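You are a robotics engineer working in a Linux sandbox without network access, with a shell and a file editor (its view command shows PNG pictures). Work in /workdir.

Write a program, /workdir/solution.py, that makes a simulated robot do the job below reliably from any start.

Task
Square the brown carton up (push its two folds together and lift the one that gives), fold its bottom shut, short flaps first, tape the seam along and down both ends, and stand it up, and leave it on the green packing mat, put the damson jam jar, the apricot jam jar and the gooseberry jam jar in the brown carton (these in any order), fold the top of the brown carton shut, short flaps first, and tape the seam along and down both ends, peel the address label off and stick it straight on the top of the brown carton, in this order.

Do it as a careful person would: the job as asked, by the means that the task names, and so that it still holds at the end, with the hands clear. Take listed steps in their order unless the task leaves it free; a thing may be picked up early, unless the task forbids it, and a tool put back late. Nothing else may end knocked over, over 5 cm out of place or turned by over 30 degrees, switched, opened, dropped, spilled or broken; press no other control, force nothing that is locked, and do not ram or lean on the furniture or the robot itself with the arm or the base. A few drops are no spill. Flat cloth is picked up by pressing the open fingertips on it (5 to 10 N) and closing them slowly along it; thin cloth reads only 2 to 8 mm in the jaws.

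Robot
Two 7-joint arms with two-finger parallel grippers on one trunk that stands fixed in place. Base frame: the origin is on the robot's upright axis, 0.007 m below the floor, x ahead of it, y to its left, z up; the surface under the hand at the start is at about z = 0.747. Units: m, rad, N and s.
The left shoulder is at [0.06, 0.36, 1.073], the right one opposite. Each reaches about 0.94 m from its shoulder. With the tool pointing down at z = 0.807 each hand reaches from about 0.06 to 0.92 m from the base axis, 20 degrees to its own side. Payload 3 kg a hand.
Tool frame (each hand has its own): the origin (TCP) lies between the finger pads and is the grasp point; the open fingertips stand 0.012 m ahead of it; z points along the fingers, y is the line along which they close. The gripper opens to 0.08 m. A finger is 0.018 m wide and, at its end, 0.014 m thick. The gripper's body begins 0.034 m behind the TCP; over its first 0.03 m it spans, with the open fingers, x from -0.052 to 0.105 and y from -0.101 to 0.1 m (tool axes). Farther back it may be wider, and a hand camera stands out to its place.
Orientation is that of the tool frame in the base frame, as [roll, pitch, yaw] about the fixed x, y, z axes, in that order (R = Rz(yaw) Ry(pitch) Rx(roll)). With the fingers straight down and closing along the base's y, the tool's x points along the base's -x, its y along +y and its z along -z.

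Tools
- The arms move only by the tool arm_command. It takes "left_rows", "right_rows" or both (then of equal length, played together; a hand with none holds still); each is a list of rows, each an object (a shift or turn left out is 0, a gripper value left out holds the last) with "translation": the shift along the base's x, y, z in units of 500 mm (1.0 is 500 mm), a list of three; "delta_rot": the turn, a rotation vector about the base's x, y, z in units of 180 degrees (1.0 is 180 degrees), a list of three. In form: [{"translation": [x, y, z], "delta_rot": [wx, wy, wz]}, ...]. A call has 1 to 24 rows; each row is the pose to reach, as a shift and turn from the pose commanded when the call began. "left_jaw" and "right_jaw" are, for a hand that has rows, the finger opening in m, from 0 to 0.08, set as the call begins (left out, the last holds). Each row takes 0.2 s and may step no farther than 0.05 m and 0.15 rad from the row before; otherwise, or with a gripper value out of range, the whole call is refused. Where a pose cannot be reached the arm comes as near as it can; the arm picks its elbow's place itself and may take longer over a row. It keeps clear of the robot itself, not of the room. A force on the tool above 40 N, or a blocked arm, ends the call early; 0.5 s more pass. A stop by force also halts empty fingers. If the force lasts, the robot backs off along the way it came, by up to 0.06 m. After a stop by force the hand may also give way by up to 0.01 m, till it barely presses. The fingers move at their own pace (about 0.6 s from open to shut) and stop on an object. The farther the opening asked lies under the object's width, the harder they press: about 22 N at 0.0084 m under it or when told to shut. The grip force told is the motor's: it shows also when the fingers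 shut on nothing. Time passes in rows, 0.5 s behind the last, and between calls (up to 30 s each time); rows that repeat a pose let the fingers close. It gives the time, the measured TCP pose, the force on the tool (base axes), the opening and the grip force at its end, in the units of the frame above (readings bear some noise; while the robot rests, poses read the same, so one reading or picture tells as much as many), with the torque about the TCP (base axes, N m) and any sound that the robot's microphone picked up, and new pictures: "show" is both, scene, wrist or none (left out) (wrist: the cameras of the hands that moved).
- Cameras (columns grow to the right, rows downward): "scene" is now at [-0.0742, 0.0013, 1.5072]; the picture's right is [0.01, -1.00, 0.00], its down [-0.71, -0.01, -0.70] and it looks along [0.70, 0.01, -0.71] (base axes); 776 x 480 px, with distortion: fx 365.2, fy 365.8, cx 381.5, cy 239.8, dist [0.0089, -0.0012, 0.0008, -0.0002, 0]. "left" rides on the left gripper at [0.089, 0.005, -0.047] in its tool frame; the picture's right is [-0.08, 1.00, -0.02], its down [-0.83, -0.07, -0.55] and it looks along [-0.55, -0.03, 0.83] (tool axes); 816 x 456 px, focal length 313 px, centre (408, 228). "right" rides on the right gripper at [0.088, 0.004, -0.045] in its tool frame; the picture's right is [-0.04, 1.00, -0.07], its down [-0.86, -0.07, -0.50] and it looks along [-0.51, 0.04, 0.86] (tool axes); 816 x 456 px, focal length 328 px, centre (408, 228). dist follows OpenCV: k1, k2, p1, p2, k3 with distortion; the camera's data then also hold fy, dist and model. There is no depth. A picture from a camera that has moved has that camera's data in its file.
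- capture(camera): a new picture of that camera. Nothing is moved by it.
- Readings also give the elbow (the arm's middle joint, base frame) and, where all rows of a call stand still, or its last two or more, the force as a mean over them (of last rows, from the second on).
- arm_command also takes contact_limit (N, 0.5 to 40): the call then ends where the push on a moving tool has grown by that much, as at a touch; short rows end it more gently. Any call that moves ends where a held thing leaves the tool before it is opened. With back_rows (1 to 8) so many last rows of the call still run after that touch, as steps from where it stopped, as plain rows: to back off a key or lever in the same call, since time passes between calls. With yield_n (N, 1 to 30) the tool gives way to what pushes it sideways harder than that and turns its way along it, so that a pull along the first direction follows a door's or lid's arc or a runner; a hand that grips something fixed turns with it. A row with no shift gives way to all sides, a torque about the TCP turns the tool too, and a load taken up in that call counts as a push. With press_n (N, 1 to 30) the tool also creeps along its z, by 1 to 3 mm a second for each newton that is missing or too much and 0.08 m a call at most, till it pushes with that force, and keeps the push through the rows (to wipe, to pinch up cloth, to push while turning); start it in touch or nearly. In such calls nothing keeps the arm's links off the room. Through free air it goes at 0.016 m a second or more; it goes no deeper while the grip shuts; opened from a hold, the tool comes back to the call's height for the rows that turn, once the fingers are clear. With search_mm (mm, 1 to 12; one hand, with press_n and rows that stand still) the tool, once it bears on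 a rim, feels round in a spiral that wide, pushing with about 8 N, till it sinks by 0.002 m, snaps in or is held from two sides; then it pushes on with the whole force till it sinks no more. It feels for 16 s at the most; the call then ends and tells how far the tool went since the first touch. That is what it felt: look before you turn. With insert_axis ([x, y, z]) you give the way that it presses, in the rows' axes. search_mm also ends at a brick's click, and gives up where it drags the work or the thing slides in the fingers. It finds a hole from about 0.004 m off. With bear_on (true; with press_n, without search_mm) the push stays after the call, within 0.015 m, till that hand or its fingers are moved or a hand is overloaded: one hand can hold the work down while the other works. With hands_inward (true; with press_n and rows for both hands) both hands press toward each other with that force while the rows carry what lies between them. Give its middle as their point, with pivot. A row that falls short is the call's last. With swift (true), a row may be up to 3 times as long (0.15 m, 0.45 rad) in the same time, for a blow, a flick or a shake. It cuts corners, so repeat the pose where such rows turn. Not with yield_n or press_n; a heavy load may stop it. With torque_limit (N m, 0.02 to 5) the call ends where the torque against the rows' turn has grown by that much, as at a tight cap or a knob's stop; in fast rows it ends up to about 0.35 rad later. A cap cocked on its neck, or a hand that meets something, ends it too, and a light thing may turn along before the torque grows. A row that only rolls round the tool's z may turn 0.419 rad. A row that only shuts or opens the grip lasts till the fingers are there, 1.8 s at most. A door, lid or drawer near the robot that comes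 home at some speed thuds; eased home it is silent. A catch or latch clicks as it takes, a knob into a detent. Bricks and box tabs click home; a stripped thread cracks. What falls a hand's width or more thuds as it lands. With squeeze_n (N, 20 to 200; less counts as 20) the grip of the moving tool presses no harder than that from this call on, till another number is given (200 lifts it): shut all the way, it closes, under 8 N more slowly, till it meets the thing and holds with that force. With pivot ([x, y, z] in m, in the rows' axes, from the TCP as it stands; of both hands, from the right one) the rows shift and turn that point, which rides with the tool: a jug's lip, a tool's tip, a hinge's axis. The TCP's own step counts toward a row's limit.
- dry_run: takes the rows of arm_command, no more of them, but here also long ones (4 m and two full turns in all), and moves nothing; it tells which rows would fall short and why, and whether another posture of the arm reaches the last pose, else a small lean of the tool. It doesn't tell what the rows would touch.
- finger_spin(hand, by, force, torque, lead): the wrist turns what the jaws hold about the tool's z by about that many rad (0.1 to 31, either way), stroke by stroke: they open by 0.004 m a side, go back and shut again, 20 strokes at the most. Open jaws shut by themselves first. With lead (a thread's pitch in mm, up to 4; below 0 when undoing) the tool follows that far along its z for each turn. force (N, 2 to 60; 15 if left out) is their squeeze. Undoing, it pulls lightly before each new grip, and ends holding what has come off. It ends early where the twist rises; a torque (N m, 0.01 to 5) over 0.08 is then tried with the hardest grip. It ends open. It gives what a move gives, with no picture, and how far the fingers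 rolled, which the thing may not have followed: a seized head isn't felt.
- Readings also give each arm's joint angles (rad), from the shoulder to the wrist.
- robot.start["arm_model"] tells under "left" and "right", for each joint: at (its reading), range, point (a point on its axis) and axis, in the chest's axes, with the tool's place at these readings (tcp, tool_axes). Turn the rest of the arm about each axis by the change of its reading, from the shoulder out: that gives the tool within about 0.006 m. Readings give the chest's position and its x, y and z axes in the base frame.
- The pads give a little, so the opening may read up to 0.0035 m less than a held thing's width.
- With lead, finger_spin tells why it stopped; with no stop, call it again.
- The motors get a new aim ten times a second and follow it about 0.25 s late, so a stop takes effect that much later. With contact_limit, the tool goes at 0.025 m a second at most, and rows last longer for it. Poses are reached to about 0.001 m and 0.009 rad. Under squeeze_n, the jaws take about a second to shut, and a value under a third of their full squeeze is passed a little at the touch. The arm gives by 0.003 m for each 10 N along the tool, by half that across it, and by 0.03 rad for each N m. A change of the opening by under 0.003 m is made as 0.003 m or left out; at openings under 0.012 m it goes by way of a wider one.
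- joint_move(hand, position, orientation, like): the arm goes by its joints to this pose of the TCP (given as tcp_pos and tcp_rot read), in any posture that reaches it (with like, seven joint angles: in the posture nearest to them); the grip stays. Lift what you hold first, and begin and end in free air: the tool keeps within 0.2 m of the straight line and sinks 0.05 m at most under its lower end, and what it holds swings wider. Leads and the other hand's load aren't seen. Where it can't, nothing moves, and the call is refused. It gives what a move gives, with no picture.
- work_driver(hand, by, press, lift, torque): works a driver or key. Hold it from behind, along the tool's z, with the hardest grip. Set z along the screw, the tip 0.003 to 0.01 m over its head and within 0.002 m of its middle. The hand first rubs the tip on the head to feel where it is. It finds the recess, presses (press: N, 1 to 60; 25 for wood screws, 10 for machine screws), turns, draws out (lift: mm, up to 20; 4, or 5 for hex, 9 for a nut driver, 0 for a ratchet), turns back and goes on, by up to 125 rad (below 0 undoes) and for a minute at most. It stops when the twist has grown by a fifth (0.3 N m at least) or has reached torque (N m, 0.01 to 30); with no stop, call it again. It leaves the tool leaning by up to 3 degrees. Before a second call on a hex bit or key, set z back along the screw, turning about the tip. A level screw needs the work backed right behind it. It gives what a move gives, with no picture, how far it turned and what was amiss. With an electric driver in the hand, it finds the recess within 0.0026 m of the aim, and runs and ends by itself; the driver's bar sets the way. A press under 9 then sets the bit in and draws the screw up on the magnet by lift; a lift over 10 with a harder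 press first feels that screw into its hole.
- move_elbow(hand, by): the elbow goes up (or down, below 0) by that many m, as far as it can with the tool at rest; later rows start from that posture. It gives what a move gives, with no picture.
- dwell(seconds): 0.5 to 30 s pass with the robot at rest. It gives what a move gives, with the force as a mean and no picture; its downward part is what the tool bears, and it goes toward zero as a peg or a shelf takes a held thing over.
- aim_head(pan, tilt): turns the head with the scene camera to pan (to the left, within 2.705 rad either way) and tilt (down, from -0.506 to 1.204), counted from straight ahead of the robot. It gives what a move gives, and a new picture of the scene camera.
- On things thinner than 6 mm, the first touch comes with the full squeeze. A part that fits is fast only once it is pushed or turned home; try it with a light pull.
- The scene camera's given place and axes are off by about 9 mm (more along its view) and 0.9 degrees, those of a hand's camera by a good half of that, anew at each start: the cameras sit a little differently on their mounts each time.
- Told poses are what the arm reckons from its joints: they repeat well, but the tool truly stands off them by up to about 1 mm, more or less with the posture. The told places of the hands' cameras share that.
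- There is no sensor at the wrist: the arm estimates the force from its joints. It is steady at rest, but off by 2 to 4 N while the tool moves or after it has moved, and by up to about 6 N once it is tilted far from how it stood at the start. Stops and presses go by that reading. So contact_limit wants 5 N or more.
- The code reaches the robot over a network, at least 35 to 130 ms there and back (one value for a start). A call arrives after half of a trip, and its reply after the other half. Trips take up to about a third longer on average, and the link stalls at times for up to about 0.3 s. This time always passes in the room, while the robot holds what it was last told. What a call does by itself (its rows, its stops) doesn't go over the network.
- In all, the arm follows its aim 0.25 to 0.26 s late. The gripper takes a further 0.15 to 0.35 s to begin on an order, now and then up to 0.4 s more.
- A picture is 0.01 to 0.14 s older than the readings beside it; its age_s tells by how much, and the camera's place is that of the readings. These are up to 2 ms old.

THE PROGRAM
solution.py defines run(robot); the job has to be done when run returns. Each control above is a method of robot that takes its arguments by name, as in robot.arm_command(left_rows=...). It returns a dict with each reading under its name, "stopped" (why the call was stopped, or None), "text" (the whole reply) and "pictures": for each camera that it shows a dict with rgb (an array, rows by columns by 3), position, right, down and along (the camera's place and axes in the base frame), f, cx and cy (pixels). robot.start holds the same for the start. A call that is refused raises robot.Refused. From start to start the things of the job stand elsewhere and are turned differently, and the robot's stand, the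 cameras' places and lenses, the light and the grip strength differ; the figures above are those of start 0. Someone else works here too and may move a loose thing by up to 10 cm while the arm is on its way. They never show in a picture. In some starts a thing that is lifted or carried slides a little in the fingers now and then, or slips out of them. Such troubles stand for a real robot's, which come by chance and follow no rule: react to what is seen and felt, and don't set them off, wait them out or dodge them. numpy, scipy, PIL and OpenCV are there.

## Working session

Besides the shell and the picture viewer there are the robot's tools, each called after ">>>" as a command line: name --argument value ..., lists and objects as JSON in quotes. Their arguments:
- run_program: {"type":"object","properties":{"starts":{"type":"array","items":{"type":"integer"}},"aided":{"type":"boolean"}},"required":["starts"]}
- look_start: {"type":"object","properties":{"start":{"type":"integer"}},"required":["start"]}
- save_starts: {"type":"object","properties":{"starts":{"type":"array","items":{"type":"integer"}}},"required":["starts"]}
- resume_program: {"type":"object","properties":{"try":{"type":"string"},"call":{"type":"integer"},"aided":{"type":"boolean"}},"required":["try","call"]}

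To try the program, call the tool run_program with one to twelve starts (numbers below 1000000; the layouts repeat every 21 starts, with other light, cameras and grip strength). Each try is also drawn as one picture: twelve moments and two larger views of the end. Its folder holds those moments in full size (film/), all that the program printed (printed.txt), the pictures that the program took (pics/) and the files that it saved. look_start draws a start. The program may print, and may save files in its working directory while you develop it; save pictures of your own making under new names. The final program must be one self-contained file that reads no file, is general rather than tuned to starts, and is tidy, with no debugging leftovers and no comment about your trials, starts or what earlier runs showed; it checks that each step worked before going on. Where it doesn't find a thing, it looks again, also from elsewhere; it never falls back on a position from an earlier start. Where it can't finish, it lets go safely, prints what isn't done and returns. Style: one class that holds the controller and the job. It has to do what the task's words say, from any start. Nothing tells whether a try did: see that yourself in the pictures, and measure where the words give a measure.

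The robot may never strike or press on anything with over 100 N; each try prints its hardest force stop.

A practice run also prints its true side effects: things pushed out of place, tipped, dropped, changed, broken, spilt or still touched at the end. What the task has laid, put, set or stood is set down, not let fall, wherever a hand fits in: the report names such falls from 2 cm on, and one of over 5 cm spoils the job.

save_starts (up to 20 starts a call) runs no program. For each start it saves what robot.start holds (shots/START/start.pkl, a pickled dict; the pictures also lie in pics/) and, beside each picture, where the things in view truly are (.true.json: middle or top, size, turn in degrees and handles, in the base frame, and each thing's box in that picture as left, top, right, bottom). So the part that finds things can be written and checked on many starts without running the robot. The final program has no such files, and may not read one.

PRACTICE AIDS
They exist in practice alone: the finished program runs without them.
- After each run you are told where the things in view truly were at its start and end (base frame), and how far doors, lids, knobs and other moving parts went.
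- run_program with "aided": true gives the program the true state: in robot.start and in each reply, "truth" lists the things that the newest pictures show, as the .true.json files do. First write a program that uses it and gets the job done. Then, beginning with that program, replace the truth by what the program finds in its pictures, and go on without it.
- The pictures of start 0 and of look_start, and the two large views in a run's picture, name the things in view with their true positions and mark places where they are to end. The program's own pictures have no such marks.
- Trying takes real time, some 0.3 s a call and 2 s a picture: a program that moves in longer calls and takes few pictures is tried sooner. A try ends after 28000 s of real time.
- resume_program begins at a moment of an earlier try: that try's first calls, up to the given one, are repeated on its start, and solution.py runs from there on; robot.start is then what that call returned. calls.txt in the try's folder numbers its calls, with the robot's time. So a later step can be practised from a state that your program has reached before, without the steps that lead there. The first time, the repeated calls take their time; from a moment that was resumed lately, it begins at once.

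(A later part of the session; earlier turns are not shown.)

```bash
cd /workdir; python3 -c "
import json,pickle
for s in range(26):
    T={}
    for c in ['scene','left','right']:
        for t in json.load(open(f'shots/{s}/pics/000_{c}.true.json'))['things']: T[t['name']]=t
    d=pickle.load(open(f'shots/{s}/start.pkl','rb'))
    print('==',s,d['left_tcp_pos'],d['right_tcp_pos'],d['head pan, tilt'],d['chest position'])
    for n,t in T.items():
        if 'moves' in t: continue
        print('   ',n,t.get('centre',t.get('top')),t['size'],t['yaw'],t.get('tilt'))
"; python3 -c "
import cv2,numpy as np,scipy
print(cv2.__version__,np.__version__,scipy.__version__)
ims=[cv2.imread(f'shots/{s}/pics/000_scene.png')[60:340,130:680] for s in range(21)]
for k in range(2):
    sub=ims[k*12:k*12+12]
    while len(sub)<12: sub.append(sub[0]*0)
    cv2.imwrite(f'pics/all{k}.png',np.vstack([np.hstack(sub[i*3:i*3+3]) for i in range(4)]))
"
```

```text
== 0 [0.6027, 0.1989, 1.0929] [0.5071, -0.2739, 1.0333] [0.014, 0.794] [-0.0003, -0.0002, 1.0729]
    brown carton [0.743, -0.018, 0.749] [0.2, 0.096, 0.004] -99.0 0
    green packing mat [0.713, -0.044, 0.747] [0.38, 0.3] -95.0 None
    damson jam jar [0.518, -0.104, 0.779] [0.049, 0.049, 0.064] 65.0 0
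    brown carton inside [0.701, -0.011, 0.82] [0.188, 0.128] -99.0 None
    apricot jam jar [0.553, -0.331, 0.779] [0.049, 0.049, 0.064] 151.0 0
    gooseberry jam jar [0.771, -0.297, 0.779] [0.049, 0.049, 0.064] -94.0 0
    address label [0.778, 0.288, 0.822] [0.058, 0.087, 0.0] -85.0 0
    label feeder [0.818, 0.292, 0.784] [0.12, 0.118, 0.075] -85.0 0
== 1 [0.4995, 0.2183, 1.0943] [0.5278, -0.2036, 1.0051] [0.037, 0.744] [0.0, -0.0001, 1.0731]
    green packing mat [0.766, -0.019, 0.749] [0.38, 0.3] -96.0 None
    damson jam jar [0.657, -0.217, 0.78] [0.048, 0.048, 0.061] -118.0 0
    brown carton inside [0.701, 0.096, 0.823] [0.188, 0.128] -101.0 None
    apricot jam jar [0.74, -0.243, 0.78] [0.048, 0.048, 0.061] -144.0 0
    gooseberry jam jar [0.887, -0.251, 0.78] [0.048, 0.048, 0.061] 4.0 0
    address label [0.75, 0.294, 0.824] [0.058, 0.087, 0.0] -79.0 0
    label feeder [0.789, 0.301, 0.787] [0.12, 0.118, 0.075] -79.0 0
== 2 [0.672, 0.1574, 1.0417] [0.5716, -0.3291, 1.082] [-0.061, 0.75] [0.0, -0.0001, 1.0731]
    brown carton [0.718, -0.063, 0.746] [0.2, 0.096, 0.004] -87.0 0
    green packing mat [0.755, -0.143, 0.745] [0.38, 0.3] -95.0 None
    damson jam jar [0.612, -0.372, 0.777] [0.051, 0.051, 0.064] 48.0 0
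    brown carton inside [0.676, -0.064, 0.818] [0.188, 0.128] -87.0 None
    apricot jam jar [0.726, -0.4, 0.777] [0.051, 0.051, 0.064] -106.0 0
    gooseberry jam jar [0.841, -0.422, 0.777] [0.051, 0.051, 0.064] 93.0 0
    address label [0.702, 0.202, 0.82] [0.058, 0.087, 0.0] -94.0 0
    label feeder [0.741, 0.199, 0.782] [0.12, 0.118, 0.075] -94.0 0
== 3 [0.5089, 0.1611, 0.9893] [0.5759, -0.3272, 1.0196] [-0.065, 0.799] [-0.0, -0.0, 1.073]
    brown carton [0.7, 0.054, 0.751] [0.2, 0.096, 0.004] -83.0 0
    green packing mat [0.711, -0.038, 0.75] [0.38, 0.3] -93.0 None
    damson jam jar [0.569, -0.276, 0.78] [0.049, 0.049, 0.061] -53.0 0
    brown carton inside [0.658, 0.049, 0.823] [0.188, 0.128] -83.0 None
    apricot jam jar [0.543, -0.133, 0.78] [0.049, 0.049, 0.061] 35.0 0
    gooseberry jam jar [0.703, -0.263, 0.78] [0.049, 0.049, 0.061] 76.0 0
    address label [0.667, 0.258, 0.825] [0.058, 0.087, 0.0] -91.0 0
    label feeder [0.707, 0.257, 0.787] [0.12, 0.118, 0.075] -91.0 0
    red tape gun [0.736, -0.446, 0.779] [0.307, 0.125, 0.058] 49.0 0
== 4 [0.6418, 0.2493, 1.0062] [0.4358, -0.7492, 1.0023] [-0.028, 0.737] [0.0001, -0.0, 1.073]
    brown carton [0.727, 0.041, 0.745] [0.2, 0.096, 0.004] -90.0 0
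    green packing mat [0.737, -0.029, 0.743] [0.38, 0.3] -90.0 None
    damson jam jar [0.593, -0.264, 0.776] [0.051, 0.051, 0.066] 98.0 0
    brown carton inside [0.685, 0.041, 0.817] [0.188, 0.128] -90.0 None
    apricot jam jar [0.867, -0.238, 0.776] [0.051, 0.051, 0.066] 166.0 0
    gooseberry jam jar [0.765, -0.251, 0.776] [0.051, 0.051, 0.066] -151.0 0
    address label [0.668, 0.266, 0.818] [0.058, 0.087, 0.0] -90.0 0
    label feeder [0.707, 0.266, 0.781] [0.12, 0.118, 0.075] -90.0 0
== 5 [0.5494, 0.3131, 1.0799] [0.6612, -0.1677, 0.9975] [0.201, 0.822] [-0.0001, -0.0001, 1.0729]
    brown carton [0.703, 0.12, 0.738] [0.2, 0.096, 0.004] -73.0 0
    green packing mat [0.723, 0.076, 0.736] [0.38, 0.3] -90.0 None
    damson jam jar [0.545, -0.048, 0.769] [0.05, 0.05, 0.065] 165.0 0
    brown carton inside [0.663, 0.108, 0.81] [0.188, 0.128] -73.0 None
    apricot jam jar [0.559, -0.144, 0.769] [0.05, 0.05, 0.065] -129.0 0
    gooseberry jam jar [0.832, -0.142, 0.769] [0.05, 0.05, 0.065] 106.0 0
    address label [0.706, 0.353, 0.811] [0.058, 0.087, 0.0] -94.0 0
    red tape gun [0.74, -0.27, 0.765] [0.307, 0.125, 0.058] 26.0 0
    label feeder [0.746, 0.351, 0.774] [0.12, 0.118, 0.075] -94.0 0
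== 6 [0.4848, 0.2094, 1.0802] [0.5395, -0.2433, 1.0495] [-0.101, 0.754] [0.0, 0.0, 1.073]
    brown carton [0.746, -0.003, 0.743] [0.2, 0.096, 0.004] -95.0 0
    green packing mat [0.725, -0.039, 0.741] [0.38, 0.3] -91.0 None
    damson jam jar [0.557, -0.114, 0.772] [0.05, 0.05, 0.062] 89.0 0
    brown carton inside [0.704, 0.001, 0.814] [0.188, 0.128] -95.0 None
    apricot jam jar [0.664, -0.269, 0.772] [0.05, 0.05, 0.062] -26.0 0
    gooseberry jam jar [0.908, -0.211, 0.772] [0.05, 0.05, 0.062] -105.0 0
    address label [0.698, 0.215, 0.816] [0.058, 0.087, 0.0] -95.0 0
    label feeder [0.737, 0.211, 0.778] [0.12, 0.118, 0.075] -95.0 0
    red tape gun [0.815, -0.411, 0.77] [0.307, 0.125, 0.058] 39.0 0
== 7 [0.4833, 0.1978, 1.0633] [0.6282, -0.2963, 1.0812] [0.257, 0.618] [0.0001, -0.0001, 1.0729]
    brown carton [0.674, 0.083, 0.748] [0.2, 0.096, 0.004] -81.0 0
    green packing mat [0.766, 0.024, 0.746] [0.38, 0.3] -91.0 None
    damson jam jar [0.598, -0.223, 0.777] [0.052, 0.052, 0.062] -85.0 0
    brown carton inside [0.632, 0.077, 0.82] [0.188, 0.128] -81.0 None
    apricot jam jar [0.692, -0.227, 0.777] [0.052, 0.052, 0.062] -139.0 0
    gooseberry jam jar [0.855, -0.209, 0.777] [0.052, 0.052, 0.062] 2.0 0
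    address label [0.81, 0.343, 0.821] [0.058, 0.087, 0.0] -81.0 0
    red tape gun [0.886, -0.352, 0.775] [0.307, 0.125, 0.058] 56.0 0
== 8 [0.6425, 0.1782, 1.0682] [0.3421, -0.6713, 1.0586] [0.005, 0.808] [-0.0001, -0.0002, 1.0732]
    green packing mat [0.702, -0.071, 0.73] [0.38, 0.3] -95.0 None
    damson jam jar [0.834, -0.315, 0.762] [0.051, 0.051, 0.063] 130.0 0
    brown carton inside [0.665, 0.051, 0.804] [0.188, 0.128] -114.0 None
    apricot jam jar [0.629, -0.287, 0.762] [0.051, 0.051, 0.063] 12.0 0
    gooseberry jam jar [0.745, -0.276, 0.762] [0.051, 0.051, 0.063] -61.0 0
    address label [0.75, 0.24, 0.805] [0.058, 0.087, 0.0] -65.0 0
    label feeder [0.786, 0.256, 0.768] [0.12, 0.118, 0.075] -65.0 0
== 9 [0.6379, 0.1893, 1.021] [0.487, -0.2826, 1.0443] [-0.152, 0.789] [-0.0001, -0.0003, 1.0729]
    brown carton [0.683, -0.007, 0.74] [0.2, 0.096, 0.004] -84.0 0
    green packing mat [0.713, -0.11, 0.738] [0.38, 0.3] -94.0 None
    damson jam jar [0.549, -0.326, 0.77] [0.051, 0.051, 0.062] -116.0 0
    brown carton inside [0.641, -0.011, 0.812] [0.188, 0.128] -84.0 None
    apricot jam jar [0.641, -0.34, 0.77] [0.051, 0.051, 0.062] -97.0 0
    gooseberry jam jar [0.726, -0.353, 0.77] [0.051, 0.051, 0.062] 58.0 0
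    address label [0.719, 0.229, 0.814] [0.058, 0.087, 0.0] -131.0 0
    label feeder [0.748, 0.203, 0.776] [0.12, 0.118, 0.075] -131.0 0
    red tape gun [0.715, -0.501, 0.767] [0.307, 0.125, 0.058] 58.0 0
== 10 [0.4823, 0.0538, 1.0093] [0.5424, -0.3839, 1.0417] [-0.202, 0.744] [0.0001, -0.0001, 1.0729]
    brown carton [0.697, -0.089, 0.743] [0.2, 0.096, 0.004] -69.0 0
    green packing mat [0.73, -0.18, 0.741] [0.38, 0.3] -96.0 None
    damson jam jar [0.579, -0.387, 0.774] [0.049, 0.049, 0.066] -114.0 0
    brown carton inside [0.658, -0.104, 0.814] [0.188, 0.128] -69.0 None
    apricot jam jar [0.553, -0.307, 0.774] [0.049, 0.049, 0.066] 146.0 0
    gooseberry jam jar [0.783, -0.447, 0.774] [0.049, 0.049, 0.066] 98.0 0
    address label [0.755, 0.119, 0.816] [0.058, 0.087, 0.0] -104.0 0
    red tape gun [0.723, -0.586, 0.77] [0.307, 0.125, 0.058] 36.0 0
    label feeder [0.793, 0.11, 0.778] [0.12, 0.118, 0.075] -104.0 0
== 11 [0.5786, 0.2048, 1.0701] [0.5573, -0.2562, 1.0315] [-0.047, 0.784] [-0.0001, -0.0001, 1.073]
    green packing mat [0.732, -0.029, 0.737] [0.38, 0.3] -93.0 None
    damson jam jar [0.572, -0.25, 0.769] [0.049, 0.049, 0.063] 46.0 0
    brown carton inside [0.654, 0.064, 0.811] [0.188, 0.128] -99.0 None
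    apricot jam jar [0.682, -0.257, 0.769] [0.049, 0.049, 0.063] -90.0 0
    gooseberry jam jar [0.752, -0.269, 0.769] [0.049, 0.049, 0.063] -86.0 0
    address label [0.678, 0.269, 0.812] [0.058, 0.087, 0.0] -93.0 0
    label feeder [0.717, 0.267, 0.775] [0.12, 0.118, 0.075] -93.0 0
    red tape gun [0.765, -0.396, 0.766] [0.307, 0.125, 0.058] 0.0 0
== 12 [0.4062, 0.0589, 1.0515] [0.4385, -0.3133, 0.9955] [-0.166, 0.73] [-0.0, 0.0001, 1.0729]
    brown carton [0.687, -0.117, 0.734] [0.2, 0.096, 0.004] -68.0 0
    green packing mat [0.744, -0.14, 0.732] [0.38, 0.3] -95.0 None
    damson jam jar [0.619, -0.431, 0.764] [0.048, 0.048, 0.064] -97.0 0
    brown carton inside [0.648, -0.132, 0.806] [0.188, 0.128] -68.0 None
    apricot jam jar [0.742, -0.388, 0.764] [0.048, 0.048, 0.064] -30.0 0
    gooseberry jam jar [0.871, -0.391, 0.764] [0.048, 0.048, 0.064] 118.0 0
    address label [0.646, 0.184, 0.807] [0.058, 0.087, 0.0] -124.0 0
    label feeder [0.679, 0.162, 0.77] [0.12, 0.118, 0.075] -124.0 0
== 13 [0.5551, 0.22, 1.0872] [0.436, -0.7493, 0.9915] [-0.028, 0.756] [-0.0001, -0.0001, 1.0729]
    brown carton [0.692, 0.072, 0.743] [0.2, 0.096, 0.004] -82.0 0
    green packing mat [0.759, -0.04, 0.741] [0.38, 0.3] -83.0 None
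    damson jam jar [0.62, -0.248, 0.774] [0.052, 0.052, 0.065] -72.0 0
    brown carton inside [0.65, 0.066, 0.815] [0.188, 0.128] -82.0 None
    apricot jam jar [0.717, -0.283, 0.774] [0.052, 0.052, 0.065] -155.0 0
    gooseberry jam jar [0.797, -0.26, 0.774] [0.052, 0.052, 0.065] -98.0 0
    address label [0.657, 0.245, 0.816] [0.058, 0.087, 0.0] -83.0 0
    label feeder [0.696, 0.25, 0.779] [0.12, 0.118, 0.075] -83.0 0
== 14 [0.5678, 0.2749, 1.0547] [0.488, -0.238, 1.0404] [-0.066, 0.756] [-0.0001, -0.0, 1.0729]
    green packing mat [0.742, 0.028, 0.747] [0.38, 0.3] -84.0 None
    damson jam jar [0.662, -0.191, 0.779] [0.048, 0.048, 0.063] -125.0 0
    brown carton inside [0.743, 0.186, 0.821] [0.188, 0.128] -172.0 None
    apricot jam jar [0.66, -0.336, 0.779] [0.048, 0.048, 0.063] 88.0 0
    gooseberry jam jar [0.853, -0.18, 0.779] [0.048, 0.048, 0.063] -105.0 0
    address label [0.648, 0.315, 0.822] [0.058, 0.087, 0.0] -78.0 0
    label feeder [0.687, 0.324, 0.785] [0.12, 0.118, 0.075] -78.0 0
== 15 [0.5643, 0.1662, 1.0365] [0.5549, -0.3152, 0.9792] [-0.096, 0.75] [-0.0001, 0.0, 1.0731]
    brown carton [0.697, 0.016, 0.741] [0.2, 0.096, 0.004] -86.0 0
    green packing mat [0.759, -0.055, 0.739] [0.38, 0.3] -95.0 None
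    damson jam jar [0.642, -0.276, 0.77] [0.049, 0.049, 0.061] 61.0 0
    brown carton inside [0.655, 0.013, 0.812] [0.188, 0.128] -86.0 None
    apricot jam jar [0.607, -0.381, 0.77] [0.049, 0.049, 0.061] -123.0 0
    gooseberry jam jar [0.792, -0.273, 0.77] [0.049, 0.049, 0.061] -96.0 0
    address label [0.736, 0.204, 0.814] [0.058, 0.087, 0.0] -72.0 0
    label feeder [0.774, 0.216, 0.776] [0.12, 0.118, 0.075] -72.0 0
== 16 [0.5628, 0.149, 1.0414] [0.543, -0.3092, 1.017] [-0.058, 0.803] [-0.0001, -0.0001, 1.073]
    green packing mat [0.724, -0.02, 0.735] [0.38, 0.3] -84.0 None
    damson jam jar [0.626, -0.257, 0.766] [0.05, 0.05, 0.062] -78.0 0
    brown carton inside [0.665, 0.045, 0.809] [0.188, 0.128] -84.0 None
    apricot jam jar [0.699, -0.244, 0.766] [0.05, 0.05, 0.062] -124.0 0
    gooseberry jam jar [0.601, -0.333, 0.766] [0.05, 0.05, 0.062] -88.0 0
    address label [0.625, 0.267, 0.81] [0.058, 0.087, 0.0] -84.0 0
    label feeder [0.664, 0.271, 0.773] [0.12, 0.118, 0.075] -84.0 0
== 17 [0.6294, 0.1086, 1.0054] [0.5455, -0.3477, 1.062] [-0.176, 0.749] [0.0, -0.0, 1.073]
    brown carton [0.703, -0.059, 0.732] [0.2, 0.096, 0.004] -95.0 0
    green packing mat [0.72, -0.108, 0.73] [0.38, 0.3] -95.0 None
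    damson jam jar [0.56, -0.369, 0.761] [0.048, 0.048, 0.061] -117.0 0
    brown carton inside [0.661, -0.056, 0.804] [0.188, 0.128] -95.0 None
    apricot jam jar [0.702, -0.331, 0.761] [0.048, 0.048, 0.061] -91.0 0
    gooseberry jam jar [0.897, -0.232, 0.761] [0.048, 0.048, 0.061] 55.0 0
    address label [0.61, 0.184, 0.805] [0.058, 0.087, 0.0] -93.0 0
    label feeder [0.65, 0.182, 0.768] [0.12, 0.118, 0.075] -93.0 0
== 18 [0.6531, 0.2024, 1.0252] [0.4424, -0.7422, 0.9966] [-0.059, 0.754] [-0.0, -0.0001, 1.073]
    brown carton [0.738, 0.058, 0.737] [0.2, 0.096, 0.004] -103.0 0
    green packing mat [0.74, -0.016, 0.735] [0.38, 0.3] -96.0 None
    damson jam jar [0.61, -0.222, 0.767] [0.052, 0.052, 0.062] 102.0 0
    brown carton inside [0.697, 0.068, 0.809] [0.188, 0.128] -103.0 None
    apricot jam jar [0.725, -0.255, 0.767] [0.052, 0.052, 0.062] -107.0 0
    gooseberry jam jar [0.889, -0.26, 0.767] [0.052, 0.052, 0.062] -126.0 0
    address label [0.615, 0.266, 0.81] [0.058, 0.087, 0.0] -99.0 0
    label feeder [0.654, 0.26, 0.773] [0.12, 0.118, 0.075] -99.0 0
== 19 [0.5987, 0.3408, 1.0063] [0.5298, -0.207, 0.9979] [0.192, 0.782] [0.0001, -0.0, 1.073]
    brown carton [0.734, 0.167, 0.747] [0.2, 0.096, 0.004] -89.0 0
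    green packing mat [0.745, 0.098, 0.745] [0.38, 0.3] -89.0 None
    damson jam jar [0.595, -0.135, 0.776] [0.049, 0.049, 0.061] -167.0 0
    brown carton inside [0.692, 0.166, 0.819] [0.188, 0.128] -89.0 None
    apricot jam jar [0.696, -0.15, 0.776] [0.049, 0.049, 0.061] -75.0 0
    gooseberry jam jar [0.852, -0.135, 0.776] [0.049, 0.049, 0.061] -131.0 0
    address label [0.67, 0.391, 0.821] [0.058, 0.087, 0.0] -89.0 0
    label feeder [0.71, 0.392, 0.783] [0.12, 0.118, 0.075] -89.0 0
    red tape gun [0.813, -0.273, 0.774] [0.307, 0.125, 0.058] 33.0 0
== 20 [0.4836, 0.1772, 1.0755] [0.5697, -0.2145, 1.0741] [0.035, 0.768] [-0.0001, 0.0001, 1.0728]
    brown carton [0.687, 0.124, 0.747] [0.2, 0.096, 0.004] -71.0 0
    green packing mat [0.731, 0.043, 0.746] [0.38, 0.3] -94.0 None
    damson jam jar [0.584, -0.192, 0.776] [0.05, 0.05, 0.061] -86.0 0
    brown carton inside [0.647, 0.111, 0.819] [0.188, 0.128] -71.0 None
    apricot jam jar [0.726, -0.194, 0.776] [0.05, 0.05, 0.061] 155.0 0
    gooseberry jam jar [0.811, -0.208, 0.776] [0.05, 0.05, 0.061] -66.0 0
    address label [0.729, 0.313, 0.821] [0.058, 0.087, 0.0] -81.0 0
    red tape gun [0.701, -0.342, 0.775] [0.307, 0.125, 0.058] -32.0 0
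    label feeder [0.768, 0.319, 0.783] [0.12, 0.118, 0.075] -81.0 0
== 21 [0.6464, 0.1712, 1.0357] [0.5863, -0.351, 1.0176] [-0.103, 0.785] [0.0, 0.0001, 1.0733]
    brown carton [0.743, -0.018, 0.749] [0.2, 0.096, 0.004] -99.0 0
    green packing mat [0.713, -0.044, 0.747] [0.38, 0.3] -95.0 None
    damson jam jar [0.518, -0.104, 0.779] [0.049, 0.049, 0.064] 65.0 0
    brown carton inside [0.701, -0.011, 0.82] [0.188, 0.128] -99.0 None
    apricot jam jar [0.553, -0.331, 0.779] [0.049, 0.049, 0.064] 151.0 0
    gooseberry jam jar [0.771, -0.297, 0.779] [0.049, 0.049, 0.064] -94.0 0
    address label [0.778, 0.288, 0.822] [0.058, 0.087, 0.0] -85.0 0
    label feeder [0.818, 0.292, 0.784] [0.12, 0.118, 0.075] -85.0 0
    red tape gun [0.828, -0.441, 0.776] [0.307, 0.125, 0.058] -13.0 0
== 22 [0.6395, 0.2766, 1.0807] [0.5595, -0.199, 1.037] [0.086, 0.757] [-0.0002, 0.0001, 1.0729]
    brown carton [0.743, 0.088, 0.751] [0.2, 0.096, 0.004] -101.0 0
    green packing mat [0.766, -0.019, 0.749] [0.38, 0.3] -96.0 None
    damson jam jar [0.657, -0.217, 0.78] [0.048, 0.048, 0.061] -118.0 0
    brown carton inside [0.701, 0.096, 0.823] [0.188, 0.128] -101.0 None
    apricot jam jar [0.74, -0.243, 0.78] [0.048, 0.048, 0.061] -144.0 0
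    gooseberry jam jar [0.887, -0.251, 0.78] [0.048, 0.048, 0.061] 4.0 0
    address label [0.75, 0.294, 0.824] [0.058, 0.087, 0.0] -79.0 0
    label feeder [0.789, 0.301, 0.787] [0.12, 0.118, 0.075] -79.0 0
== 23 [0.503, 0.1227, 1.0955] [0.4394, -0.3705, 1.049] [-0.073, 0.747] [0.0001, 0.0002, 1.073]
    brown carton [0.718, -0.063, 0.746] [0.2, 0.096, 0.004] -87.0 0
    green packing mat [0.755, -0.143, 0.745] [0.38, 0.3] -95.0 None
    damson jam jar [0.612, -0.372, 0.777] [0.051, 0.051, 0.064] 48.0 0
    brown carton inside [0.676, -0.064, 0.818] [0.188, 0.128] -87.0 None
    apricot jam jar [0.726, -0.4, 0.777] [0.051, 0.051, 0.064] -106.0 0
    gooseberry jam jar [0.841, -0.422, 0.777] [0.051, 0.051, 0.064] 93.0 0
    address label [0.702, 0.202, 0.82] [0.058, 0.087, 0.0] -94.0 0
    label feeder [0.741, 0.199, 0.782] [0.12, 0.118, 0.075] -94.0 0
== 24 [0.5666, 0.2535, 1.0626] [0.6303, -0.2516, 1.063] [-0.065, 0.794] [-0.0001, -0.0001, 1.0728]
    brown carton [0.7, 0.054, 0.751] [0.2, 0.096, 0.004] -83.0 0
    green packing mat [0.711, -0.038, 0.75] [0.38, 0.3] -93.0 None
    damson jam jar [0.569, -0.276, 0.78] [0.049, 0.049, 0.061] -53.0 0
    brown carton inside [0.658, 0.049, 0.823] [0.188, 0.128] -83.0 None
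    apricot jam jar [0.543, -0.133, 0.78] [0.049, 0.049, 0.061] 35.0 0
    gooseberry jam jar [0.703, -0.263, 0.78] [0.049, 0.049, 0.061] 76.0 0
    address label [0.667, 0.258, 0.825] [0.058, 0.087, 0.0] -91.0 0
    label feeder [0.707, 0.257, 0.787] [0.12, 0.118, 0.075] -91.0 0
    red tape gun [0.736, -0.446, 0.779] [0.307, 0.125, 0.058] 49.0 0
== 25 [0.6176, 0.2866, 1.0521] [0.4965, -0.2451, 1.0684] [0.065, 0.806] [-0.0001, -0.0001, 1.073]
    brown carton [0.727, 0.041, 0.745] [0.2, 0.096, 0.004] -90.0 0
    green packing mat [0.737, -0.029, 0.743] [0.38, 0.3] -90.0 None
    damson jam jar [0.593, -0.264, 0.776] [0.051, 0.051, 0.066] 98.0 0
    brown carton inside [0.685, 0.04, 0.817] [0.188, 0.128] -90.0 None
    apricot jam jar [0.867, -0.238, 0.776] [0.051, 0.051, 0.066] 166.0 0
    gooseberry jam jar [0.765, -0.251, 0.776] [0.051, 0.051, 0.066] -152.0 0
    address label [0.668, 0.265, 0.818] [0.058, 0.087, 0.0] -90.0 0
    label feeder [0.708, 0.266, 0.781] [0.12, 0.118, 0.075] -90.0 0
4.12.0 2.3.5 1.16.1
```

View /workdir/pics/all0.png

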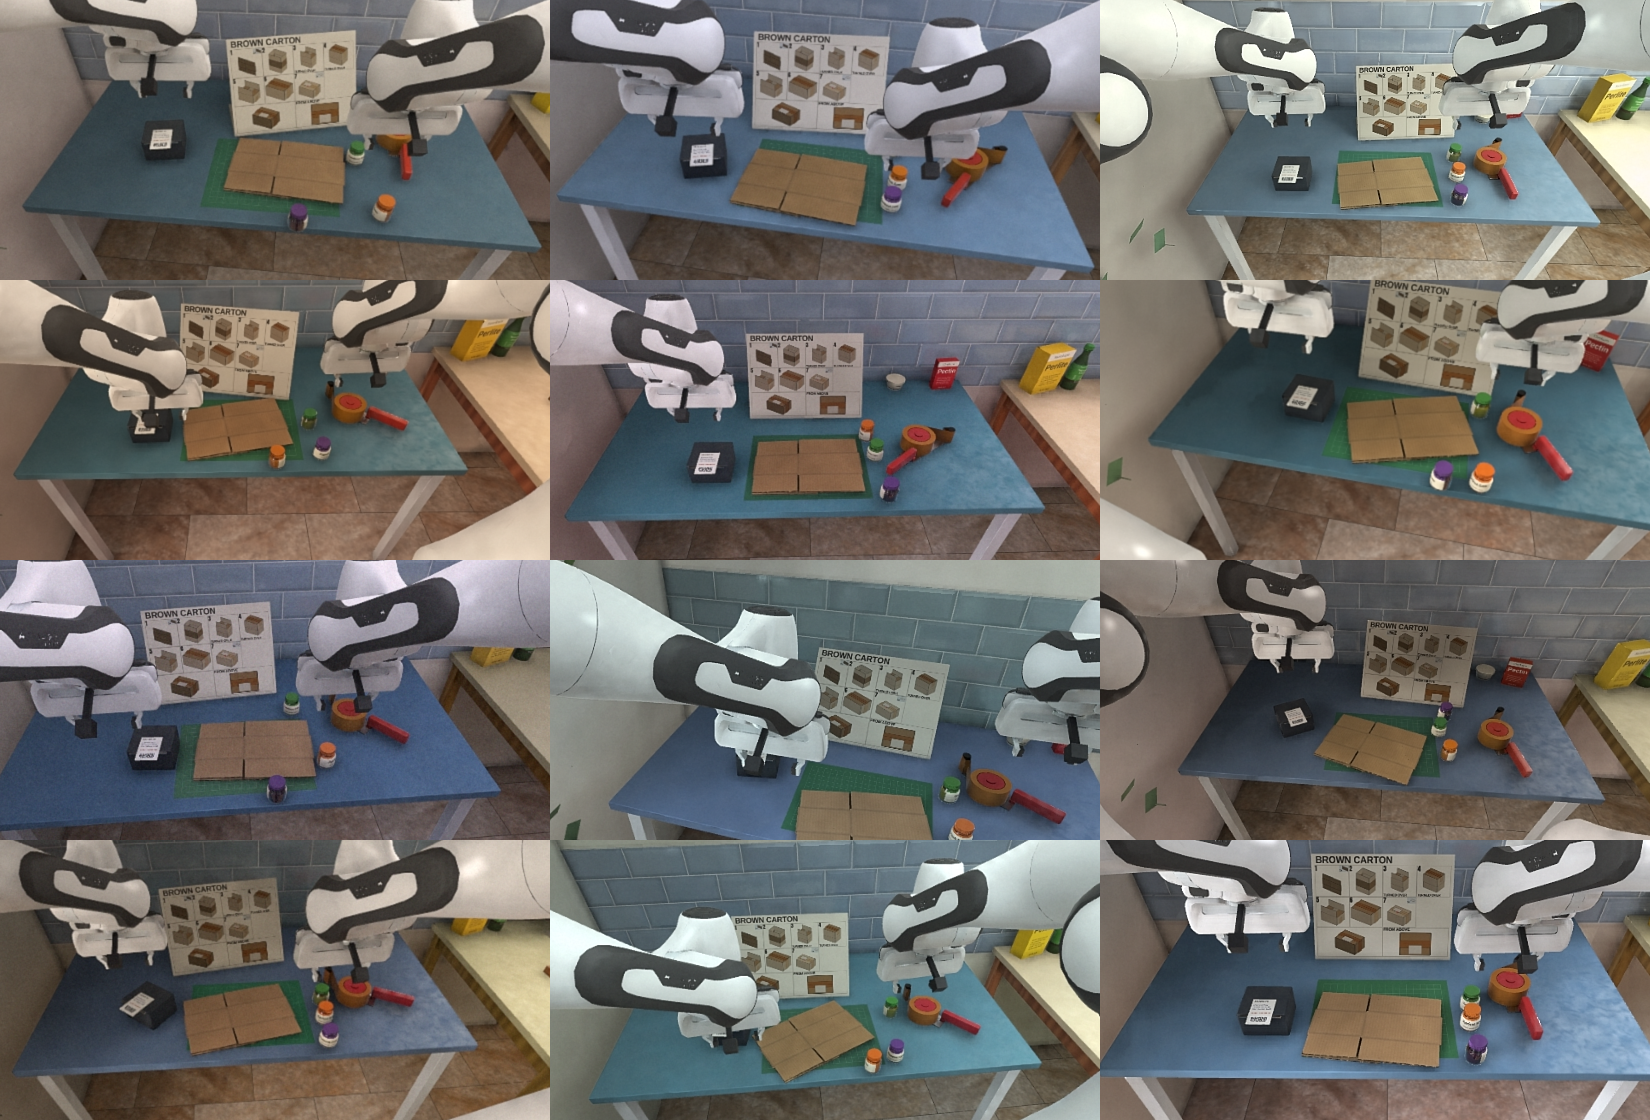

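View /workdir/pics/all1.png

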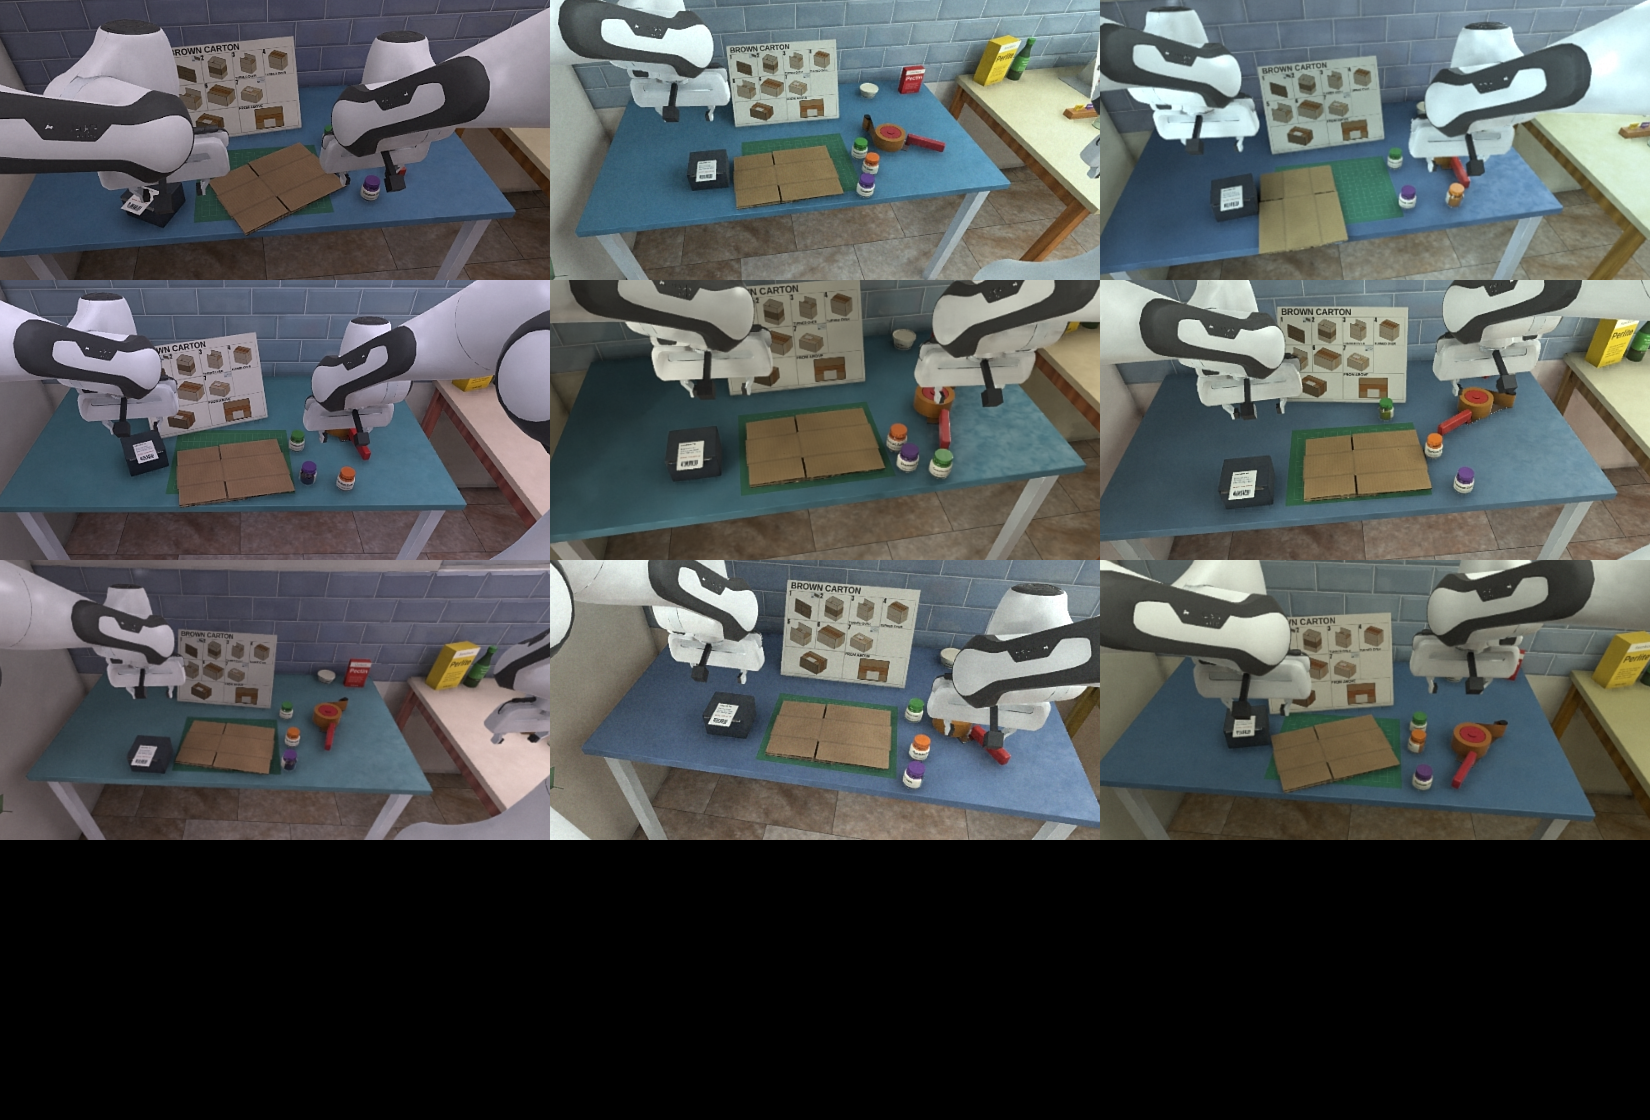

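```bash
mkdir -p /workdir/dev; cd /workdir; cat > dev/lib0.py <<'EOF'
import numpy as np, cv2, json, pickle
from scipy.spatial.transform import Rotation as Rot
np.set_printoptions(precision=4, suppress=True, linewidth=200)
def unit(v):
    v=np.asarray(v,float); return v/np.linalg.norm(v)
def rv(axis,a): return Rot.from_rotvec(unit(axis)*a).as_matrix()
def frame(z,y=None,x=None):
    z=unit(z)
    if y is not None:
        y=np.asarray(y,float); y=unit(y-z*(y@z)); x=np.cross(y,z)
    else:
        x=np.asarray(x,float); x=unit(x-z*(x@z)); y=np.cross(z,x)
    return np.column_stack([x,y,z])
X,Y,Z=np.eye(3)
D=np.pi/180
class Base:
    def __init__(s,robot):
        s.r=robot; s.last=robot.start
        s.cmd={h:s.meas(h) for h in('left','right')}
        s.T={}
        s.take(robot.start)
    def take(s,o):
        if 'left_tcp_pos' in o: s.last=o
        tr=o.get('truth')
        if tr:
            if isinstance(tr,dict): tr=tr.get('things',tr)
            for t in tr: s.T[t['name']]=t
        return o
    def meas(s,h):
        return np.array(s.last[h+'_tcp_pos']),Rot.from_euler('xyz',s.last[h+'_tcp_rot']).as_matrix()
    def move(s,left=None,right=None,step=0.04,turn=0.13,**kw):
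        goals={h:g for h,g in(('left',left),('right',right)) if g is not None}
        n=1
        for h,(p,R) in goals.items():
            p0,R0=s.cmd[h]
            n=max(n,int(np.ceil(np.linalg.norm(p-p0)/step)),int(np.ceil(Rot.from_matrix(R@R0.T).magnitude()/turn)))
        paths={}
        for h,(p,R) in goals.items():
            p0,R0=s.cmd[h]; w=Rot.from_matrix(R@R0.T).as_rotvec()
            paths[h]=[(p0+(np.asarray(p)-p0)*k/n,Rot.from_rotvec(w*k/n).as_matrix()@R0) for k in range(1,n+1)]
        return s.play(paths,**kw)
    def play(s,paths,**kw):
        n=len(next(iter(paths.values())))
        for i in range(0,n,24):
            a={}
            for h,P in paths.items():
                p0,R0=s.cmd[h]
                a[h+'_rows']=[dict(translation=list(map(float,(p-p0)/0.5)),delta_rot=list(map(float,Rot.from_matrix(R@R0.T).as_rotvec()/np.pi))) for p,R in P[i:i+24]]
            o=s.take(s.r.arm_command(**a,**kw))
            for h,P in paths.items(): s.cmd[h]=P[i:i+24][-1]
            if o['stopped']:
                print('STOP',o['stopped'])
                for h in paths: s.cmd[h]=s.meas(h)
                break
        return o
    def jm(s,h,p,R,**kw):
        o=s.take(s.r.joint_move(hand=h,position=list(map(float,p)),orientation=list(map(float,Rot.from_matrix(R).as_euler('xyz'))),**kw))
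        s.cmd[h]=(np.array(p),R); return o
    def cap(s,c): return s.take(s.r.capture(camera=c))
EOF
cat > dev/e1.py <<'EOF'
def run(robot):
    s=Base(robot)
    print([a for a in dir(robot) if not a.startswith('_')])
    print(robot.start.keys()); print(type(robot.start['truth']))
    def look(h,pos,tgt,up):
        # camera at pos looking at tgt; picture's up is 'up'
        pic=robot.start['pictures'][h]; p0,R0=np.array(robot.start[h+'_tcp_pos']),Rot.from_euler('xyz',robot.start[h+'_tcp_rot']).as_matrix()
        C=R0.T@np.column_stack([pic['right'],pic['down'],pic['along']]); c=R0.T@(pic['position']-p0)
        C=Rot.from_matrix(C).as_matrix()
        W=frame(np.array(tgt)-np.array(pos),y=-np.array(up,float))
        R=W@C.T; p=np.array(pos)-R@c
        o=s.move(**{h:(p,R)})
        print(h,p,o['text'])
        o=s.cap(h)
        print(o.keys(), o['text'])
    look('right',[0.68,-0.42,1.02],[0.78,-0.42,0.75],[-1,0,0])
    print(s.T.get('red tape gun'))
    look('right',[0.80,-0.45,0.95],[0.87,-0.45,0.75],[-1,0,0])
    look('right',[0.68,-0.42,1.1],[0.78,-0.42,0.75],[-1,0,0])
    look('left',[0.6,0.27,0.98],[0.69,0.27,0.8],[-1,0,0])
    look('left',[0.5,0.27,0.88],[0.69,0.27,0.78],[-1,0,0])
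    look('left',[0.5,0.27,1.0],[0.69,0.27,0.9],[-1,0,0])
    look('left',[0.74,0.0,0.95],[0.98,0.0,0.87],[0,0,-1])
    look('left',[0.80,0.08,0.93],[0.98,0.08,0.9],[0,0,-1])
    look('left',[0.80,-0.08,0.93],[0.98,-0.08,0.9],[0,0,-1])
    look('left',[0.80,-0.03,0.87],[0.95,-0.03,0.8],[0,0,-1])
    for t in s.T.values(): print(t)
EOF
cat dev/lib0.py dev/e1.py > solution.py
```

```text
(no output)
```

>>> run_program --starts '[4]' --aided true

```text
start 4: the program ran to its end; ended at 19 s after 20 calls; force stops 0; side effects: none; picture: runs/003_start4/film.png
truly, at the start (base frame, m): brown carton middle [0.727, 0.041, 0.745], turned -90.0 degrees; green packing mat top [0.737, -0.029, 0.743], turned -90.0 degrees; damson jam jar middle [0.593, -0.264, 0.776], turned 98.0 degrees; brown carton inside top [0.685, 0.041, 0.817], turned -90.0 degrees; apricot jam jar middle [0.867, -0.238, 0.776], turned 166.0 degrees; gooseberry jam jar middle [0.765, -0.251, 0.776], turned -151.0 degrees; address label middle [0.668, 0.266, 0.818], turned -90.0 degrees; label feeder middle [0.707, 0.266, 0.781], turned -90.0 degrees; brown carton left bottom flap middle [0.647, 0.071, 0.751], turned to 0.0 degrees (shut 90.0, open 0.0); brown carton left wall middle [0.727, 0.071, 0.751], turned to 2.0 degrees (shut 90.0, open 0.0); brown carton front bottom flap middle [0.643, 0.041, 0.745], turned to 0.0 degrees (shut 90.0, open 0.0); brown carton left top flap middle [0.807, 0.071, 0.751], turned to 0.0 degrees (shut 90.0, open 0.0); brown carton front top flap middle [0.811, 0.041, 0.745], turned to 0.0 degrees (shut 90.0, open 0.0); brown carton back bottom flap middle [0.644, -0.099, 0.754], turned to 0.0 degrees (shut 90.0, open 0.0); brown carton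 back wall middle [0.727, -0.099, 0.754], turned to 178.0 degrees (shut 90.0, open 0.0)
truly, at the end (base frame, m): green packing mat top [0.737, -0.029, 0.743], turned -90.0 degrees; damson jam jar middle [0.593, -0.264, 0.776], turned 98.0 degrees; brown carton inside top [0.685, 0.041, 0.817], turned -90.0 degrees; apricot jam jar middle [0.867, -0.238, 0.776], turned 166.0 degrees; gooseberry jam jar middle [0.765, -0.251, 0.776], turned -151.0 degrees; address label middle [0.668, 0.266, 0.818], turned -90.0 degrees; leaflet middle [1.081, -0.028, 0.876], turned -90.0 degrees; brown carton front top flap middle [0.811, 0.041, 0.745], turned to 0.0 degrees (shut 90.0, open 0.0); brown carton left top flap middle [0.807, 0.071, 0.751], turned to 0.0 degrees (shut 90.0, open 0.0); brown carton back top flap middle [0.811, -0.099, 0.754], turned to 0.0 degrees (shut 90.0, open 0.0); brown carton right top flap middle [0.807, -0.129, 0.747], turned to -0.0 degrees (shut 90.0, open 0.0); brown carton left wall middle [0.727, 0.071, 0.751], turned to 2.0 degrees (shut 90.0, open 0.0); brown carton back wall middle [0.727, -0.099, 0.754], turned to 178.0 degrees (shut 90.0, open 0.0); brown carton right wall middle [0.727, -0.129, 0.747], turned to 2.0 degrees (shut 90.0, open 0.0); brown carton left bottom flap middle [0.647, 0.071, 0.751], turned to 0.0 degrees (shut 90.0, open 0.0); brown carton front bottom flap middle [0.643, 0.041, 0.745], turned to 0.0 degrees (shut 90.0, open 0.0)
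truly, parts that move: brown carton left bottom flap turns from 90 (shut) to 0 (open) degrees: 0 at the start, 0 to 0 on the way, 0 at the end; brown carton left wall turns from 90 (shut) to 0 (open) degrees: 2 at the start, 2 to 2 on the way, 2 at the end; brown carton front bottom flap turns from 90 (shut) to 0 (open) degrees: 0 at the start, 0 to 0 on the way, 0 at the end; brown carton left top flap turns from 90 (shut) to 0 (open) degrees: 0 at the start, 0 to 0 on the way, 0 at the end; brown carton front top flap turns from 90 (shut) to 0 (open) degrees: 0 at the start, 0 to 0 on the way, 0 at the end; brown carton back bottom flap turns from 90 (shut) to 0 (open) degrees: 0 at the start, 0 to 0 on the way, 0 at the end; brown carton back wall turns from 90 (shut) to 0 (open) degrees: 178 at the start, 178 to 178 on the way, 178 at the end; brown carton right wall turns from 90 (shut) to 0 (open) degrees: 2 at the start, 2 to 2 on the way, 2 at the end
.751], 'now': 0.0, 'shut_open': [90.0, 0.0]}
{'name': 'brown carton left wall', 'centre': [0.727, 0.071, 0.751], 'moves': 'turns', 'axis': [-1.0, 0.0, 0.0], 'pivot': [0.727, 0.001, 0.752], 'now': 2.0, 'shut_open': [90.0, 0.0]}
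{'name': 'brown carton front bottom flap', 'centre': [0.643, 0.041, 0.745], 'handles': [[0.616, 0.073, 0.745]], 'moves': 'turns', 'axis': [0.0, 1.0, 0.0], 'pivot': [0.679, 0.041, 0.745], 'now': 0.0, 'shut_open': [90.0, 0.0]}
{'name': 'brown carton left top flap', 'centre': [0.807, 0.071, 0.751], 'handles': [[0.834, 0.071, 0.751]], 'moves': 'turns', 'axis': [0.0, 1.0, -0.03], 'pivot': [0.771, 0.071, 0.751], 'now': 0.0, 'shut_open': [90.0, 0.0]}
{'name': 'brown carton front top flap', 'centre': [0.811, 0.041, 0.745], 'handles': [[0.838, 0.041, 0.745]], 'moves': 'turns', 'axis': [0.0, -1.0, 0.0], 'pivot': [0.775, 0.041, 0.745], 'now': 0.0, 'shut_open': [90.0, 0.0]}
{'name': 'brown carton back bottom flap', 'centre': [0.644, -0.099, 0.754], 'handles': [[0.616, -0.132, 0.754]], 'moves': 'turns', 'axis': [0.0, -1.0, 0.0], 'pivot': [0.679, -0.099, 0.754], 'now': 0.0, 'shut_open': [90.0, 0.0]}
{'name': 'brown carton back wall', 'centre': [0.727, -0.099, 0.754], 'moves': 'turns', 'axis': [-1.0, 0.0, 0.0], 'pivot': [0.728, -0.199, 0.752], 'now': 178.0, 'shut_open': [90.0, 0.0]}
{'name': 'red tape gun', 'centre': [0.786, -0.381, 0.772], 'size': [0.307, 0.125, 0.058], 'yaw': -49.0, 'tilt': 0, 'foot_top_z': [0.743, 0.801], 'handles': [[0.711, -0.321, 0.772]]}
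{'name': 'brown carton right wall', 'centre': [0.727, -0.129, 0.747], 'moves': 'turns', 'axis': [-1.0, 0.0, 0.0], 'pivot': [0.727, -0.059, 0.747], 'now': 2.0, 'shut_open': [90.0, 0.0]}
{'name': 'brown carton right bottom flap', 'centre': [0.647, -0.129, 0.747], 'handles': [[0.62, -0.107, 0.747]], 'moves': 'turns', 'axis': [0.0, 1.0, -0.03], 'pivot': [0.683, -0.129, 0.747], 'now': -0.0, 'shut_open': [90.0, 0.0]}
{'name': 'brown carton right top flap', 'centre': [0.807, -0.129, 0.747], 'handles': [[0.835, -0.129, 0.747]], 'moves': 'turns', 'axis': [0.0, -1.0, 0.03], 'pivot': [0.772, -0.129, 0.747], 'now': -0.0, 'shut_open': [90.0, 0.0]}
{'name': 'brown carton back top flap', 'centre': [0.811, -0.099, 0.754], 'handles': [[0.838, -0.099, 0.754]], 'moves': 'turns', 'axis': [0.0, 1.0, 0.0], 'pivot': [0.776, -0.099, 0.754], 'now': 0.0, 'shut_open': [90.0, 0.0]}
{'name': 'leaflet', 'centre': [1.081, -0.028, 0.876], 'size': [0.42, 0.193, 0.265], 'yaw': -90.0, 'tilt': 0, 'foot_top_z': [0.743, 1.009]}
```

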